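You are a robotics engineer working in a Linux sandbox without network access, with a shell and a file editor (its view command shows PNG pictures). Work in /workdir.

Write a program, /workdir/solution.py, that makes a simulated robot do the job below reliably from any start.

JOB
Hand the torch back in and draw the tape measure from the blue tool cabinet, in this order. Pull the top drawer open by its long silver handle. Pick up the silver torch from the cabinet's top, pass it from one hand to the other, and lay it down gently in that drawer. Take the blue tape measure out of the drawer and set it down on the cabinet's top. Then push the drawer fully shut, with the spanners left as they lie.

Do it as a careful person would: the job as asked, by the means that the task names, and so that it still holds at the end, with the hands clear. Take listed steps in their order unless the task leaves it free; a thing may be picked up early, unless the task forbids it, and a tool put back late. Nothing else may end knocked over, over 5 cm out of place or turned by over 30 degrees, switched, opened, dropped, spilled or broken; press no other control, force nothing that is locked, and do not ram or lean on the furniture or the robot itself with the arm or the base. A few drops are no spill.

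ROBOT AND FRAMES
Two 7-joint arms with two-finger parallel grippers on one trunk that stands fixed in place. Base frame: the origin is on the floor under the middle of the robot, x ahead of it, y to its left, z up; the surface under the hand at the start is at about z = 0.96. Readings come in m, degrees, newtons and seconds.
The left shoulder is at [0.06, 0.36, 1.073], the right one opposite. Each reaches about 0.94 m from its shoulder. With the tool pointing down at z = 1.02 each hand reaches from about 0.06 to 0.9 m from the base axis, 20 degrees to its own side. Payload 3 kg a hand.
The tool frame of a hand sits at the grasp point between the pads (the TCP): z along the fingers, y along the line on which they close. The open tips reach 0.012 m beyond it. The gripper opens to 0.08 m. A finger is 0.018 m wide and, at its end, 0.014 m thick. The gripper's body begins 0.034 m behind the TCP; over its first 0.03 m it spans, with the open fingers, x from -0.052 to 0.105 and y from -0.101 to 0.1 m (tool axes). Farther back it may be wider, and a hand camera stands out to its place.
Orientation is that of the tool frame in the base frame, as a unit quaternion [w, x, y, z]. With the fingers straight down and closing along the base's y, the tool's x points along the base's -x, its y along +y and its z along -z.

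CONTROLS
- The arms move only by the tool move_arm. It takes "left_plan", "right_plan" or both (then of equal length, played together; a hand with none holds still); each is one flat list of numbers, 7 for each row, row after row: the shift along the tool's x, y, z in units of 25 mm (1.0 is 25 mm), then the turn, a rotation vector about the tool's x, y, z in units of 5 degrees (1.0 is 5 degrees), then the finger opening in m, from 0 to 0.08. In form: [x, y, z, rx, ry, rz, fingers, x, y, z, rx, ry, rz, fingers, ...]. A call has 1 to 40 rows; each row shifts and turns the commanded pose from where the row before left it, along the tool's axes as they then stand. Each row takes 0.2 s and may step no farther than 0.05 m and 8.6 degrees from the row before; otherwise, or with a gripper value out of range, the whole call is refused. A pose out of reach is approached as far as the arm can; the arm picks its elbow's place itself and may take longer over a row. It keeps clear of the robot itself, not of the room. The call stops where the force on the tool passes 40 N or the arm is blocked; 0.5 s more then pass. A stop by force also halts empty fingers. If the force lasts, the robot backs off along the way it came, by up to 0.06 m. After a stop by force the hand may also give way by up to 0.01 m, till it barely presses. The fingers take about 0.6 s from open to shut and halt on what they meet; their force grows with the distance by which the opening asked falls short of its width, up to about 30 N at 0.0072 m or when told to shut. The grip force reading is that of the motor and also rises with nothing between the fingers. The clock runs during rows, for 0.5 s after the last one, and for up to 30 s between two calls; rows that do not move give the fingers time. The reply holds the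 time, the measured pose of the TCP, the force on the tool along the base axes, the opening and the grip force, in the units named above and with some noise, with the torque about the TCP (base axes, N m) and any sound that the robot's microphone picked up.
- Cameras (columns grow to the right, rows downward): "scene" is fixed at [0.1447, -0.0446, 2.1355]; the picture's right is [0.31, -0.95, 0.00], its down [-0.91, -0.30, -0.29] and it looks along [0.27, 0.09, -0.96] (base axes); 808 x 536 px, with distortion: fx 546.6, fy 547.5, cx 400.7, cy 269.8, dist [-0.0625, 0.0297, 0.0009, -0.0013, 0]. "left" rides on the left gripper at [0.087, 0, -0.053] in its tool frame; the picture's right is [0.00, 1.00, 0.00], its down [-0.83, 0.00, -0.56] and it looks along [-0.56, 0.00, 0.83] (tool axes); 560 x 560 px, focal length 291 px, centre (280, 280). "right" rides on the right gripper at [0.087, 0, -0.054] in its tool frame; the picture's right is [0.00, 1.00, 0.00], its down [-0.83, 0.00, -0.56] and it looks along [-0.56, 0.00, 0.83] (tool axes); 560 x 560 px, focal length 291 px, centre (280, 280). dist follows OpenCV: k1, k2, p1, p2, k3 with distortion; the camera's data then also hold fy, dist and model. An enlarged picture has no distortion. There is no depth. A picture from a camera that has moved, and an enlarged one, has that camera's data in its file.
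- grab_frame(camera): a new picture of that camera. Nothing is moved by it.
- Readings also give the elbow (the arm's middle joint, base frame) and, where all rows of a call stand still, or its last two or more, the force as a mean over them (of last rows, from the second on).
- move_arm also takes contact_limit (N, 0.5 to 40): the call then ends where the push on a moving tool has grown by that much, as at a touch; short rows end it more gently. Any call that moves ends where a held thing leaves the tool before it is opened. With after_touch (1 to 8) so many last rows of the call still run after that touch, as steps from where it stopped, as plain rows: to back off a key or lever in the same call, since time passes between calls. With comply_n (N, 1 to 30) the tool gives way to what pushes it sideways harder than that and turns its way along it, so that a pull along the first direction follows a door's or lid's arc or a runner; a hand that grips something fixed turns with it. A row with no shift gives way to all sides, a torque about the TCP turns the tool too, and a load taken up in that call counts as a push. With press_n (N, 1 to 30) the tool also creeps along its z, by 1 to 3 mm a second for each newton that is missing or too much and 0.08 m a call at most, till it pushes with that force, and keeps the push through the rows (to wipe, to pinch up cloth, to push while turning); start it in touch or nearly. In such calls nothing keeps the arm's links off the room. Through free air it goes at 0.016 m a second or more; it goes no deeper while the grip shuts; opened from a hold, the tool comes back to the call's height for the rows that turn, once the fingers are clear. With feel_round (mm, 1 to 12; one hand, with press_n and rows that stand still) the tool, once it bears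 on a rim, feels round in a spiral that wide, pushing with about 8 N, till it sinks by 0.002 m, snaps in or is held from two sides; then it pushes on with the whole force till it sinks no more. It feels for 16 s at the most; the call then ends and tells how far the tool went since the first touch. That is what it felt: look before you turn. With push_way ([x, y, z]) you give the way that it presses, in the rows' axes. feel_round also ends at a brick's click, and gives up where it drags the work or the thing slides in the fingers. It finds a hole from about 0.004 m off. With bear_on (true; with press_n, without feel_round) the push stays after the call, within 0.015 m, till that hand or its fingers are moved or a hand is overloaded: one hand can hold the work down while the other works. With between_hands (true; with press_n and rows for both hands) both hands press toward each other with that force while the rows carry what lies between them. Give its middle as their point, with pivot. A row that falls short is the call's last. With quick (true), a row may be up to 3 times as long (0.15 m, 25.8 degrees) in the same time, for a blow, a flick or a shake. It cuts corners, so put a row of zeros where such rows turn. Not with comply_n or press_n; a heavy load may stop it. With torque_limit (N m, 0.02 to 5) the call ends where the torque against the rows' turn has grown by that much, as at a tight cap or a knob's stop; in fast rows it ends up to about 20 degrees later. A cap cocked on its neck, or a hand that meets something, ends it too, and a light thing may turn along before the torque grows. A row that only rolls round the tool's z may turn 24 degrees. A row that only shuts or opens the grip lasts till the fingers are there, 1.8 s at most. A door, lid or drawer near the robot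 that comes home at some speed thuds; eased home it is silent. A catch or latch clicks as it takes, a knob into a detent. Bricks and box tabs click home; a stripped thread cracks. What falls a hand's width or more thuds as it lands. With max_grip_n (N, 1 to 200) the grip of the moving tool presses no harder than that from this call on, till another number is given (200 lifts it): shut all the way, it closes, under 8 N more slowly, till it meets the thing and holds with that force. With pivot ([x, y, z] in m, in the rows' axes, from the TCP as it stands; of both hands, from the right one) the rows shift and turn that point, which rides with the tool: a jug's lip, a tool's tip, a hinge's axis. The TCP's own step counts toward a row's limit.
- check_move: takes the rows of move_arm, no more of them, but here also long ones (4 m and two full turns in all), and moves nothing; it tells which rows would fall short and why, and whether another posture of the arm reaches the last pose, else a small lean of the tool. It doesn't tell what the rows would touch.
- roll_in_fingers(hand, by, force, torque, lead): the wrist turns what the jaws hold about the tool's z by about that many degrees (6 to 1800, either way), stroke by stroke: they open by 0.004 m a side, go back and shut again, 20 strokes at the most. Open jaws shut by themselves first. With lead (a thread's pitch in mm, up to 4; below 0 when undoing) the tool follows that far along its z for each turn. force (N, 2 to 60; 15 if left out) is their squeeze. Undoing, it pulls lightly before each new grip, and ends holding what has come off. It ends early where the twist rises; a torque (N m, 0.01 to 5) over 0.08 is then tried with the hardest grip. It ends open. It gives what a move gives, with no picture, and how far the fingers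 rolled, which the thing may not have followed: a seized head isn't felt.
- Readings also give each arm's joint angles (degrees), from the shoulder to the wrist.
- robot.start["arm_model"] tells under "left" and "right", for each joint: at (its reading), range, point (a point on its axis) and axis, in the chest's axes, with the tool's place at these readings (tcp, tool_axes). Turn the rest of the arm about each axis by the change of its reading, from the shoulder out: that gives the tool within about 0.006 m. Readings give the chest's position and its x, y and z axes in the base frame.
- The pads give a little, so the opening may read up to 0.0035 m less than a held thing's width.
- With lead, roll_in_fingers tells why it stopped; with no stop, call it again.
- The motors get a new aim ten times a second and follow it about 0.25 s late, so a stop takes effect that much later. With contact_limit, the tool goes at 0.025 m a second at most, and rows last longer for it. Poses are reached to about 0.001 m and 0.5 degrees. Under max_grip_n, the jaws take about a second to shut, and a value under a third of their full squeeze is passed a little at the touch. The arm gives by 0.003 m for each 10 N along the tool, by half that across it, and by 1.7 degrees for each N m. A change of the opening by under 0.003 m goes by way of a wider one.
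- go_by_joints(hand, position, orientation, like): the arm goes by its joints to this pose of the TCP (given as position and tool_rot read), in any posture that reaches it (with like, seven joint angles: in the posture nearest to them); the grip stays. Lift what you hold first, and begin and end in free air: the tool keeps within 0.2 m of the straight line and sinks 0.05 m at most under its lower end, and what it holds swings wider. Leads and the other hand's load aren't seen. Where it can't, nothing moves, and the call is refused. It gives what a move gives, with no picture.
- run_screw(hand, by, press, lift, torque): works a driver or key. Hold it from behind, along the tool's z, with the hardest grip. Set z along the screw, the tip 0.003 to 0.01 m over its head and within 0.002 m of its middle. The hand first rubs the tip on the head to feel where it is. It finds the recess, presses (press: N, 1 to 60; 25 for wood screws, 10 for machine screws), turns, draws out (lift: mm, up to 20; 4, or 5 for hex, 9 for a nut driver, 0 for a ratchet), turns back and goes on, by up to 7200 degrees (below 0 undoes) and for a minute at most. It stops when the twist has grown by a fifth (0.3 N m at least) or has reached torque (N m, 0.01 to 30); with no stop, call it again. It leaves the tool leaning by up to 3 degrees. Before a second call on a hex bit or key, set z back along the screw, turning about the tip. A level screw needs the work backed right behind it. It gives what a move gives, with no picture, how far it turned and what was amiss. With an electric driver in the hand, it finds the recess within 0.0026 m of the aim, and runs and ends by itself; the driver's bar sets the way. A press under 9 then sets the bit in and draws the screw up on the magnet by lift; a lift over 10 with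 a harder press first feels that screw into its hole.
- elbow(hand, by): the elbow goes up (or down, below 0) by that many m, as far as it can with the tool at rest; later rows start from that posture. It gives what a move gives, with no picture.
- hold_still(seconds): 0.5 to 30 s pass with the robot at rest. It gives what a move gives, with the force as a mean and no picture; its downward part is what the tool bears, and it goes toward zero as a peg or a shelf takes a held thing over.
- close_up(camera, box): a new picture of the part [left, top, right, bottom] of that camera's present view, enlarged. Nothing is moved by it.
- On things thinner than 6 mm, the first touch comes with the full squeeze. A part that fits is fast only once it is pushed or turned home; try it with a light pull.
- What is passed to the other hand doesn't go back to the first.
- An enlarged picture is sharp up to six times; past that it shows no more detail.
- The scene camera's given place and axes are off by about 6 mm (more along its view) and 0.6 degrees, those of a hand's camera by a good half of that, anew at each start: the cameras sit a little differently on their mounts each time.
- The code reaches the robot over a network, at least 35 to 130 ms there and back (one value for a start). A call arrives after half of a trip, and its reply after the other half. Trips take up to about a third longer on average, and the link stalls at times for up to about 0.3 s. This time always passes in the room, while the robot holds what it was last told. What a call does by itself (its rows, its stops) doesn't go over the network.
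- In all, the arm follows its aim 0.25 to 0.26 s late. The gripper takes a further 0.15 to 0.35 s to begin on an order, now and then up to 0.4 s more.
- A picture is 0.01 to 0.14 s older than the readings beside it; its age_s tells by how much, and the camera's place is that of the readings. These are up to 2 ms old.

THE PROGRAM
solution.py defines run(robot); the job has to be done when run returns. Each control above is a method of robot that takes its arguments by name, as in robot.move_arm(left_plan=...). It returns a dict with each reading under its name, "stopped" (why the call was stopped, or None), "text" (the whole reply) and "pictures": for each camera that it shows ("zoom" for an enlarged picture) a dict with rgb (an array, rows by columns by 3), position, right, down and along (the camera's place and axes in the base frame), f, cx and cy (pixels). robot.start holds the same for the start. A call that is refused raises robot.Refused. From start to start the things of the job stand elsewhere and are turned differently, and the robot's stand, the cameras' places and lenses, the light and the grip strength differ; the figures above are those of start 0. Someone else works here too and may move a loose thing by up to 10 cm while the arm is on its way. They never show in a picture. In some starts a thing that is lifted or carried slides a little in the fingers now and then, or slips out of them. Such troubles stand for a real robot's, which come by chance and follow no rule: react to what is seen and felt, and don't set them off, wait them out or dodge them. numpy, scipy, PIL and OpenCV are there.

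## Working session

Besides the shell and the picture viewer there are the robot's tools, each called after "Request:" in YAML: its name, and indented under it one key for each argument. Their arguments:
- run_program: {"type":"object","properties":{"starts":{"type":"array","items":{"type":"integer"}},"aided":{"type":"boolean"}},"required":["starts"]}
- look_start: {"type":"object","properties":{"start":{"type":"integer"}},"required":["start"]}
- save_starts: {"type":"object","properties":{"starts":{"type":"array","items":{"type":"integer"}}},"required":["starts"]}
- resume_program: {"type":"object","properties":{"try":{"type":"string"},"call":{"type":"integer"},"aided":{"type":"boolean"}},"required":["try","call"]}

Start 0 reads:
time_s: 0.0
left_position: [0.5035, 0.2176, 1.2438]
left_tool_rot: [0.0, 0.0, 1.0, 0.0]
left_ft_force: [-0.2, -0.1, 0.0]
left_moment: [0.01, -0.03, 0.0]
left_gripper_width: 0.0799
left_grip_force: 0.0
left_joint angles: [7.2, -16.9, 8.9, 111.2, 2.6, 85.5, 15.5]
left_elbow: [0.0448, 0.3489, 1.4006]
right_position: [0.448, -0.1862, 1.2816]
right_tool_rot: [0.0, 0.0, 1.0, 0.0]
right_ft_force: [0.2, -0.4, 0.5]
right_moment: [0.02, -0.01, 0.01]
right_gripper_width: 0.08
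right_grip_force: 0.1
right_joint angles: [13.2, -22.8, 8.4, 111.0, 3.2, 91.5, 21.1]
right_elbow: [0.0101, -0.3575, 1.393]
chest position: [0.0001, -0.0002, 1.0729]
chest axes: [[1.0, -0.0002, 0.0], [0.0002, 1.0, 0.0], [0.0, 0.0, 1.0]]
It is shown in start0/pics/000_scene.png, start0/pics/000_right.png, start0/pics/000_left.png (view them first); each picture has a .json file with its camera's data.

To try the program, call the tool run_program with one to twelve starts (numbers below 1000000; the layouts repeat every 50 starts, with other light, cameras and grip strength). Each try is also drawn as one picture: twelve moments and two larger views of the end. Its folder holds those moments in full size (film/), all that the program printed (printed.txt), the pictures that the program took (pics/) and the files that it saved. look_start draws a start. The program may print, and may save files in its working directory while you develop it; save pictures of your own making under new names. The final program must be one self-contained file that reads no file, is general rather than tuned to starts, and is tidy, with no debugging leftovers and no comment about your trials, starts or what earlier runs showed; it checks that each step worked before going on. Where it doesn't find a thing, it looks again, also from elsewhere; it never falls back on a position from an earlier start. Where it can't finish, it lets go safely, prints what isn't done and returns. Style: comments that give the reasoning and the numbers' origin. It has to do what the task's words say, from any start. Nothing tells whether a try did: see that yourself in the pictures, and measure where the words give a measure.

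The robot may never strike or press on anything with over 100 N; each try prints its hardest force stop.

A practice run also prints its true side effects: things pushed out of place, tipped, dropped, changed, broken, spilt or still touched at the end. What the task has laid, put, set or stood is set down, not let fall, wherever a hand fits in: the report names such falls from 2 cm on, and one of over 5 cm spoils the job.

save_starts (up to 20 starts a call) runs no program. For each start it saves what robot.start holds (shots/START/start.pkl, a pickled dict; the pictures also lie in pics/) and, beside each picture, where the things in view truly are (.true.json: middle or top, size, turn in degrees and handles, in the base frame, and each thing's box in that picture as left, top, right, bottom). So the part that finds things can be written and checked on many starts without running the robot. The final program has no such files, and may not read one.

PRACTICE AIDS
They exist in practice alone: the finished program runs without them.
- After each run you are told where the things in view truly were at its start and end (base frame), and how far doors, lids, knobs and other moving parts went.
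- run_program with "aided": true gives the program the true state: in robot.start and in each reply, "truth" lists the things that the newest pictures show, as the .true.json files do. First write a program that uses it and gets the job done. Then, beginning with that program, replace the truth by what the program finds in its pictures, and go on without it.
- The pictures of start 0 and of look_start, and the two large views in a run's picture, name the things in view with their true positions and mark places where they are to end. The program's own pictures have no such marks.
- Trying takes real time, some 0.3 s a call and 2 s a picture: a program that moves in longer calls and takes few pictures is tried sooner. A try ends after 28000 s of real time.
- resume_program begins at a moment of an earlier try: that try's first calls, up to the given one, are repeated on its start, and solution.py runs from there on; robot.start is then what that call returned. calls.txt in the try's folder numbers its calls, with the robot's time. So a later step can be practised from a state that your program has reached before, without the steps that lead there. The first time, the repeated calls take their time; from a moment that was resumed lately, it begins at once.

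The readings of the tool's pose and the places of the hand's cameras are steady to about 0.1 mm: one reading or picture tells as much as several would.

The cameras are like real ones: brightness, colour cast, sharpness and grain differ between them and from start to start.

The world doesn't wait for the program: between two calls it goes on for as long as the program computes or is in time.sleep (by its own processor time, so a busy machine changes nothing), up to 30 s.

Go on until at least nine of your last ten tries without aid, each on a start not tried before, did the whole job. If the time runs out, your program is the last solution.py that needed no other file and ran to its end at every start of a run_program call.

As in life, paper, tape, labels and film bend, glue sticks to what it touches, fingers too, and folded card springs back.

```bash
cd /workdir; ls -laR . | head -50; cat start0/pics/*.json; nproc; free -g; python3 -c "import cv2, scipy, numpy; print(cv2.__version__, scipy.__version__, numpy.__version__)"; pip list 2>/dev/null
```

```text
.:
total 16
drwxr-xr-x  4 agent agent 4096 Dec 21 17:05 .
drwxr-xr-x 22 root  root  4096 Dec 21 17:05 ..
drwxr-xr-x  2 agent agent 4096 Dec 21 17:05 pics
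drwxr-xr-x  3 agent agent 4096 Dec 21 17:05 start0

./pics:
total 8
drwxr-xr-x 2 agent agent 4096 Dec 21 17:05 .
drwxr-xr-x 4 agent agent 4096 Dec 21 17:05 ..

./start0:
total 12
drwxr-xr-x 3 agent agent 4096 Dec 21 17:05 .
drwxr-xr-x 4 agent agent 4096 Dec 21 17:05 ..
drwxr-xr-x 2 agent agent 4096 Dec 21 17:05 pics

./start0/pics:
total 1240
drwxr-xr-x 2 agent agent   4096 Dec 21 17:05 .
drwxr-xr-x 3 agent agent   4096 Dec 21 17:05 ..
-rw-r--r-- 1 agent agent    194 Jan  1  1970 000_left.json
-rw-r--r-- 1 agent agent 326803 Jan  1  1970 000_left.png
-rw-r--r-- 1 agent agent    194 Jan  1  1970 000_right.json
-rw-r--r-- 1 agent agent 380680 Jan  1  1970 000_right.png
-rw-r--r-- 1 agent agent    278 Jan  1  1970 000_scene.json
-rw-r--r-- 1 agent agent 540203 Jan  1  1970 000_scene.png
{"position": [0.4177, 0.2175, 1.2969], "right": [-0.0006, 1.0, 0.0001], "down": [0.8277, 0.0005, 0.5611], "along": [0.5611, 0.0004, -0.8277], "f": 291.3, "cx": 280.0, "cy": 280.0, "age_s": 0.12}{"position": [0.3617, -0.1858, 1.3347], "right": [-0.001, 1.0, -0.0002], "down": [0.8274, 0.001, 0.5616], "along": [0.5616, 0.0004, -0.8274], "f": 291.3, "cx": 280.0, "cy": 280.0, "age_s": 0.11}{"position": [0.1447, -0.0446, 2.1355], "right": [0.3141, -0.9494, 0.0], "down": [-0.9091, -0.3008, -0.2882], "along": [0.2736, 0.0905, -0.9576], "f": 546.6, "cx": 400.7, "cy": 269.8, "fy": 547.5, "dist": [-0.0625, 0.0297, 0.0009, -0.0013, 0], "model": "radial", "age_s": 0.099}2
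               total        used        free      shared  buff/cache   available
Mem:               3           0           3           0           0           3
Swap:              0           0           0
4.12.0 1.16.1 2.3.5
```

View /workdir/start0/pics/000_scene.png

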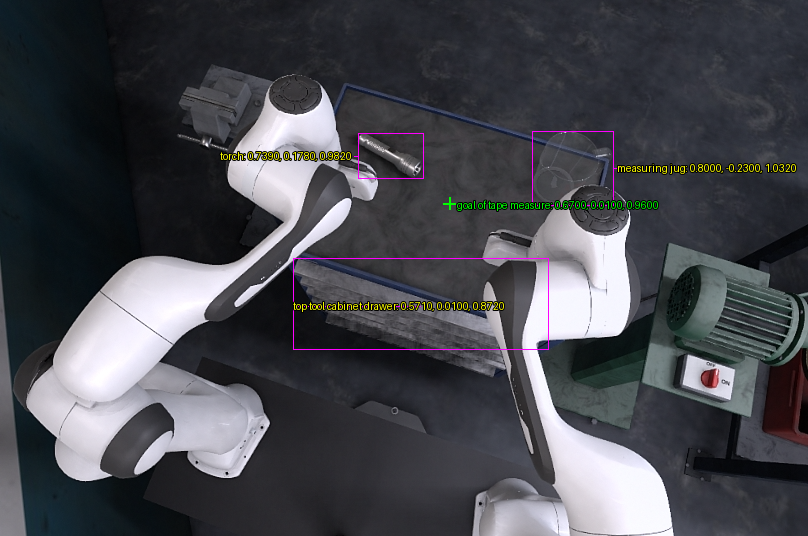

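View /workdir/start0/pics/000_right.png

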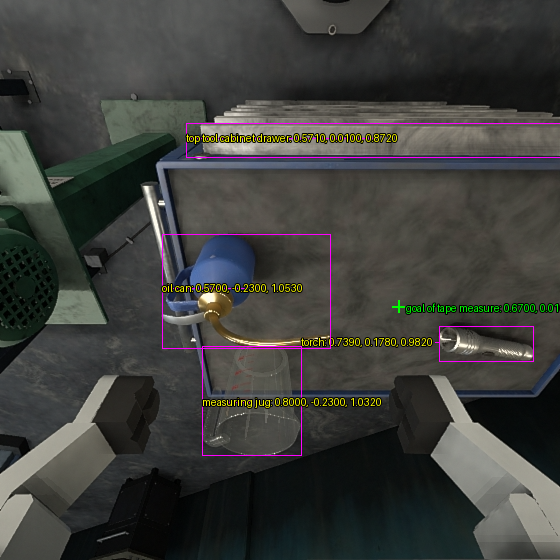

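View /workdir/start0/pics/000_left.png

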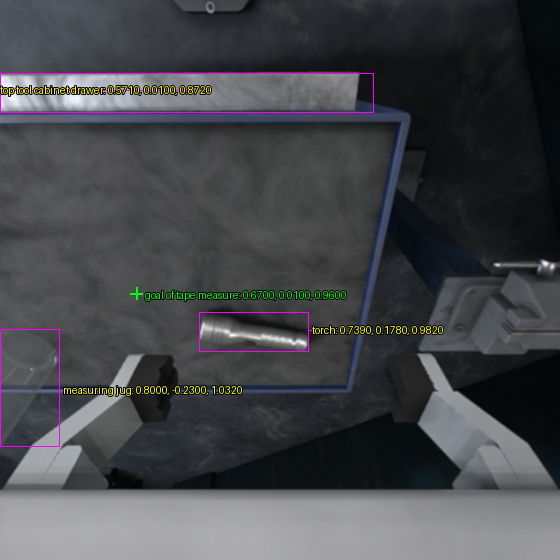

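Request:
save_starts:
  starts: [0,1,2,3,4,5,6,7,8,9,10,11,12,13,14,15,16,17,18,19]

```text
shots/0: start.pkl, pics/000_scene.true.json, pics/000_right.true.json, pics/000_left.true.json
shots/1: start.pkl, pics/000_scene.true.json, pics/000_right.true.json, pics/000_left.true.json
shots/2: start.pkl, pics/000_scene.true.json, pics/000_right.true.json, pics/000_left.true.json
shots/3: start.pkl, pics/000_scene.true.json, pics/000_right.true.json, pics/000_left.true.json
shots/4: start.pkl, pics/000_scene.true.json, pics/000_right.true.json, pics/000_left.true.json
shots/5: start.pkl, pics/000_scene.true.json, pics/000_right.true.json, pics/000_left.true.json
shots/6: start.pkl, pics/000_scene.true.json, pics/000_right.true.json, pics/000_left.true.json
shots/7: start.pkl, pics/000_scene.true.json, pics/000_right.true.json, pics/000_left.true.json
shots/8: start.pkl, pics/000_scene.true.json, pics/000_right.true.json, pics/000_left.true.json
shots/9: start.pkl, pics/000_scene.true.json, pics/000_right.true.json, pics/000_left.true.json
shots/10: start.pkl, pics/000_scene.true.json, pics/000_right.true.json, pics/000_left.true.json
shots/11: start.pkl, pics/000_scene.true.json, pics/000_right.true.json, pics/000_left.true.json
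shots/12: start.pkl, pics/000_scene.true.json, pics/000_right.true.json, pics/000_left.true.json
shots/13: start.pkl, pics/000_scene.true.json, pics/000_right.true.json, pics/000_left.true.json
shots/14: start.pkl, pics/000_scene.true.json, pics/000_right.true.json, pics/000_left.true.json
shots/15: start.pkl, pics/000_scene.true.json, pics/000_right.true.json, pics/000_left.true.json
shots/16: start.pkl, pics/000_scene.true.json, pics/000_right.true.json, pics/000_left.true.json
shots/17: start.pkl, pics/000_scene.true.json, pics/000_right.true.json, pics/000_left.true.json
shots/18: start.pkl, pics/000_scene.true.json, pics/000_right.true.json, pics/000_left.true.json
shots/19: start.pkl, pics/000_scene.true.json, pics/000_right.true.json, pics/000_left.true.json
```

```bash
cd /workdir; ls shots/0/pics; cat shots/0/pics/*.true.json; python3 -c "
import pickle
s=pickle.load(open('shots/0/start.pkl','rb'))
for k,v in s.items():
    if k=='pictures':
        for c,p in v.items(): print(c,{a:(b.shape if a=='rgb' else b) for a,b in p.items()})
    else: print(k,repr(v))
"
```

```text
000_left.json
000_left.png
000_left.true.json
000_right.json
000_right.png
000_right.true.json
000_scene.json
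000_scene.png
000_scene.true.json
{"time_s": 0.0, "things": [{"name": "top tool cabinet drawer", "centre": [0.571, 0.01, 0.872], "handles": [[0.408, 0.01, 0.912]], "moves": "slides", "axis": [-1.0, 0.0, 0.0], "now": 0.0, "shut_open": [0.0, 0.375], "box": [0, 73, 373, 112]}, {"name": "torch", "centre": [0.739, 0.178, 0.982], "size": [0.167, 0.044, 0.044], "yaw": -106.0, "tilt": 0, "foot_top_z": [0.96, 1.004], "handles": [[0.745, 0.2, 0.978]], "box": [199, 312, 308, 351]}, {"name": "tool cabinet top", "top": [0.67, 0.01, 0.96], "size": [0.656, 0.436], "yaw": -90.0}, {"name": "oil can", "centre": [0.57, -0.23, 1.053], "size": [0.186, 0.078, 0.186], "yaw": -80.0, "tilt": 0, "foot_top_z": [0.96, 1.146], "handles": [[0.586, -0.32, 1.02]]}, {"name": "measuring jug", "centre": [0.8, -0.23, 1.032], "size": [0.173, 0.12, 0.145], "yaw": -60.0, "tilt": 0, "foot_top_z": [0.96, 1.105], "handles": [[0.84, -0.3, 1.04]], "box": [0, 329, 59, 446]}]}{"time_s": 0.0, "things": [{"name": "top tool cabinet drawer", "centre": [0.571, 0.01, 0.872], "handles": [[0.408, 0.01, 0.912]], "moves": "slides", "axis": [-1.0, 0.0, 0.0], "now": 0.0, "shut_open": [0.0, 0.375], "box": [186, 123, 560, 157]}, {"name": "torch", "centre": [0.739, 0.178, 0.982], "size": [0.167, 0.044, 0.044], "yaw": -106.0, "tilt": 0, "foot_top_z": [0.96, 1.004], "handles": [[0.745, 0.2, 0.978]], "box": [439, 326, 533, 361]}, {"name": "tool cabinet top", "top": [0.67, 0.01, 0.96], "size": [0.656, 0.436], "yaw": -90.0}, {"name": "oil can", "centre": [0.57, -0.23, 1.053], "size": [0.186, 0.078, 0.186], "yaw": -80.0, "tilt": 0, "foot_top_z": [0.96, 1.146], "handles": [[0.586, -0.32, 1.02]], "box": [162, 234, 330, 348]}, {"name": "measuring jug", "centre": [0.8, -0.23, 1.032], "size": [0.173, 0.12, 0.145], "yaw": -60.0, "tilt": 0, "foot_top_z":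 [0.96, 1.105], "handles": [[0.84, -0.3, 1.04]], "box": [202, 346, 301, 455]}]}{"time_s": 0.0, "things": [{"name": "top tool cabinet drawer", "centre": [0.571, 0.01, 0.872], "handles": [[0.408, 0.01, 0.912]], "moves": "slides", "axis": [-1.0, 0.0, 0.0], "now": 0.0, "shut_open": [0.0, 0.375], "box": [293, 258, 548, 349]}, {"name": "torch", "centre": [0.739, 0.178, 0.982], "size": [0.167, 0.044, 0.044], "yaw": -106.0, "tilt": 0, "foot_top_z": [0.96, 1.004], "handles": [[0.745, 0.2, 0.978]], "box": [358, 133, 423, 178]}, {"name": "tool cabinet top", "top": [0.67, 0.01, 0.96], "size": [0.656, 0.436], "yaw": -90.0}, {"name": "oil can", "centre": [0.57, -0.23, 1.053], "size": [0.186, 0.078, 0.186], "yaw": -80.0, "tilt": 0, "foot_top_z": [0.96, 1.146], "handles": [[0.586, -0.32, 1.02]]}, {"name": "measuring jug", "centre": [0.8, -0.23, 1.032], "size": [0.173, 0.12, 0.145], "yaw": -60.0, "tilt": 0, "foot_top_z": [0.96, 1.105], "handles": [[0.84, -0.3, 1.04]], "box": [532, 131, 613, 205]}]}stopped None
text 'time_s: 0.0\nleft_position: [0.5035, 0.2176, 1.2438]\nleft_tool_rot: [0.0, 0.0, 1.0, 0.0]\nleft_ft_force: [-0.2, -0.1, 0.0]\nleft_moment: [0.01, -0.03, 0.0]\nleft_gripper_width: 0.0799\nleft_grip_force: 0.0\nleft_joint angles: [7.2, -16.9, 8.9, 111.2, 2.6, 85.5, 15.5]\nleft_elbow: [0.0448, 0.3489, 1.4006]\nright_position: [0.448, -0.1862, 1.2816]\nright_tool_rot: [0.0, 0.0, 1.0, 0.0]\nright_ft_force: [0.2, -0.4, 0.5]\nright_moment: [0.02, -0.01, 0.01]\nright_gripper_width: 0.08\nright_grip_force: 0.1\nright_joint angles: [13.2, -22.8, 8.4, 111.0, 3.2, 91.5, 21.1]\nright_elbow: [0.0101, -0.3575, 1.393]\nchest position: [0.0001, -0.0002, 1.0729]\nchest axes: [[1.0, -0.0002, 0.0], [0.0002, 1.0, 0.0], [0.0, 0.0, 1.0]]'
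time_s 0.0
left_position [0.5035, 0.2176, 1.2438]
left_tool_rot [0.0, 0.0, 1.0, 0.0]
left_ft_force [-0.2, -0.1, 0.0]
left_moment [0.01, -0.03, 0.0]
left_gripper_width 0.0799
left_grip_force 0.0
left_joint angles [7.2, -16.9, 8.9, 111.2, 2.6, 85.5, 15.5]
left_elbow [0.0448, 0.3489, 1.4006]
right_position [0.448, -0.1862, 1.2816]
right_tool_rot [0.0, 0.0, 1.0, 0.0]
right_ft_force [0.2, -0.4, 0.5]
right_moment [0.02, -0.01, 0.01]
right_gripper_width 0.08
right_grip_force 0.1
right_joint angles [13.2, -22.8, 8.4, 111.0, 3.2, 91.5, 21.1]
right_elbow [0.0101, -0.3575, 1.393]
chest position [0.0001, -0.0002, 1.0729]
chest axes [[1.0, -0.0002, 0.0], [0.0002, 1.0, 0.0], [0.0, 0.0, 1.0]]
scene {'position': array([ 0.1447, -0.0446,  2.1355]), 'right': array([ 0.3141, -0.9494,  0.    ]), 'down': array([-0.9091, -0.3008, -0.2882]), 'along': array([ 0.2736,  0.0905, -0.9576]), 'f': 546.6, 'cx': 400.7, 'cy': 269.8, 'fy': 547.5, 'dist': array([-0.0625,  0.0297,  0.0009, -0.0013,  0.    ]), 'model': 'radial', 'age_s': 0.099, 'rgb': (536, 808, 3)}
right {'position': array([ 0.3617, -0.1858,  1.3347]), 'right': array([-1.e-03,  1.e+00, -2.e-04]), 'down': array([0.8274, 0.001 , 0.5616]), 'along': array([ 5.616e-01,  4.000e-04, -8.274e-01]), 'f': 291.3, 'cx': 280.0, 'cy': 280.0, 'age_s': 0.11, 'rgb': (560, 560, 3)}
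left {'position': array([0.4177, 0.2175, 1.2969]), 'right': array([-6.e-04,  1.e+00,  1.e-04]), 'down': array([8.277e-01, 5.000e-04, 5.611e-01]), 'along': array([ 5.611e-01,  4.000e-04, -8.277e-01]), 'f': 291.3, 'cx': 280.0, 'cy': 280.0, 'age_s': 0.12, 'rgb': (560, 560, 3)}
arm_model {'left': {'at': [7.22, -16.9, 8.9, 111.24, 2.58, 85.47, 15.52], 'range': [[-164.0, 164.0], [-99.0, 99.0], [-164.0, 164.0], [6.0, 174.0], [-164.0, 164.0], [-33.0, 179.0], [-209.0, 119.0]], 'point': [[0.06, 0.36, 0.0], [0.06, 0.36, 0.0], [-0.0311, 0.3715, 0.3024], [0.0447, 0.3491, 0.326], [0.4187, 0.2412, 0.3779], [0.4187, 0.2412, 0.3779], [0.5035, 0.2177, 0.2709]], 'axis': [[0.0, 0.0, -1.0], [0.1256, 0.9921, 0.0], [0.2883, -0.0365, -0.9568], [0.271, 0.9615, 0.045], [-0.9605, 0.267, 0.079], [0.2678, 0.9635, 0.0], [0.0001, -0.0001, 1.0]], 'slides': [False, False, False, False, False, False, False], 'tcp': [0.5035, 0.2177, 0.1709], 'tool_axes': [[-1.0, 0.0003, 0.0001], [0.0003, 1.0, 0.0001], [-0.0001, 0.0001, -1.0]]}, 'right': {'at': [13.24, -22.77, 8.38, 111.01, 3.23, 91.53, 21.06], 'range': [[-164.0, 164.0], [-99.0, 99.0], [-164.0, 164.0], [6.0, 174.0], [-164.0, 164.0], [-33.0, 179.0], [-209.0, 119.0]], 'point': [[0.06, -0.36, 0.0], [0.06, -0.36, 0.0], [-0.059, -0.388, 0.2914], [0.0115, -0.3591, 0.323], [0.366, -0.2176, 0.4156], [0.366, -0.2176, 0.4156], [0.4481, -0.186, 0.3086]], 'axis': [[0.0, 0.0, 1.0], [-0.229, 0.9734, 0.0], [-0.3767, -0.0886, 0.9221], [-0.3574, 0.9323, -0.0564], [0.9329, 0.3592, 0.0268], [-0.3593, 0.9332, 0.0], [0.0, 0.0, -1.0]], 'slides': [False, False, False, False, False, False, False], 'tcp': [0.4481, -0.186, 0.2086], 'tool_axes': [[-1.0, 0.0001, 0.0], [0.0001, 1.0, 0.0], [0.0, 0.0, -1.0]]}}
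```

Request:
save_starts:
  starts: [20,21,22,23,24,25,26,27,28,29,30,31,32,33,34,35]

```text
shots/20: start.pkl, pics/000_scene.true.json, pics/000_right.true.json, pics/000_left.true.json
shots/21: start.pkl, pics/000_scene.true.json, pics/000_right.true.json, pics/000_left.true.json
shots/22: start.pkl, pics/000_scene.true.json, pics/000_right.true.json, pics/000_left.true.json
shots/23: start.pkl, pics/000_scene.true.json, pics/000_right.true.json, pics/000_left.true.json
shots/24: start.pkl, pics/000_scene.true.json, pics/000_right.true.json, pics/000_left.true.json
shots/25: start.pkl, pics/000_scene.true.json, pics/000_right.true.json, pics/000_left.true.json
shots/26: start.pkl, pics/000_scene.true.json, pics/000_right.true.json, pics/000_left.true.json
shots/27: start.pkl, pics/000_scene.true.json, pics/000_right.true.json, pics/000_left.true.json
shots/28: start.pkl, pics/000_scene.true.json, pics/000_right.true.json, pics/000_left.true.json
shots/29: start.pkl, pics/000_scene.true.json, pics/000_right.true.json, pics/000_left.true.json
shots/30: start.pkl, pics/000_scene.true.json, pics/000_right.true.json, pics/000_left.true.json
shots/31: start.pkl, pics/000_scene.true.json, pics/000_right.true.json, pics/000_left.true.json
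shots/32: start.pkl, pics/000_scene.true.json, pics/000_right.true.json, pics/000_left.true.json
shots/33: start.pkl, pics/000_scene.true.json, pics/000_right.true.json, pics/000_left.true.json
shots/34: start.pkl, pics/000_scene.true.json, pics/000_right.true.json, pics/000_left.true.json
shots/35: start.pkl, pics/000_scene.true.json, pics/000_right.true.json, pics/000_left.true.json
```

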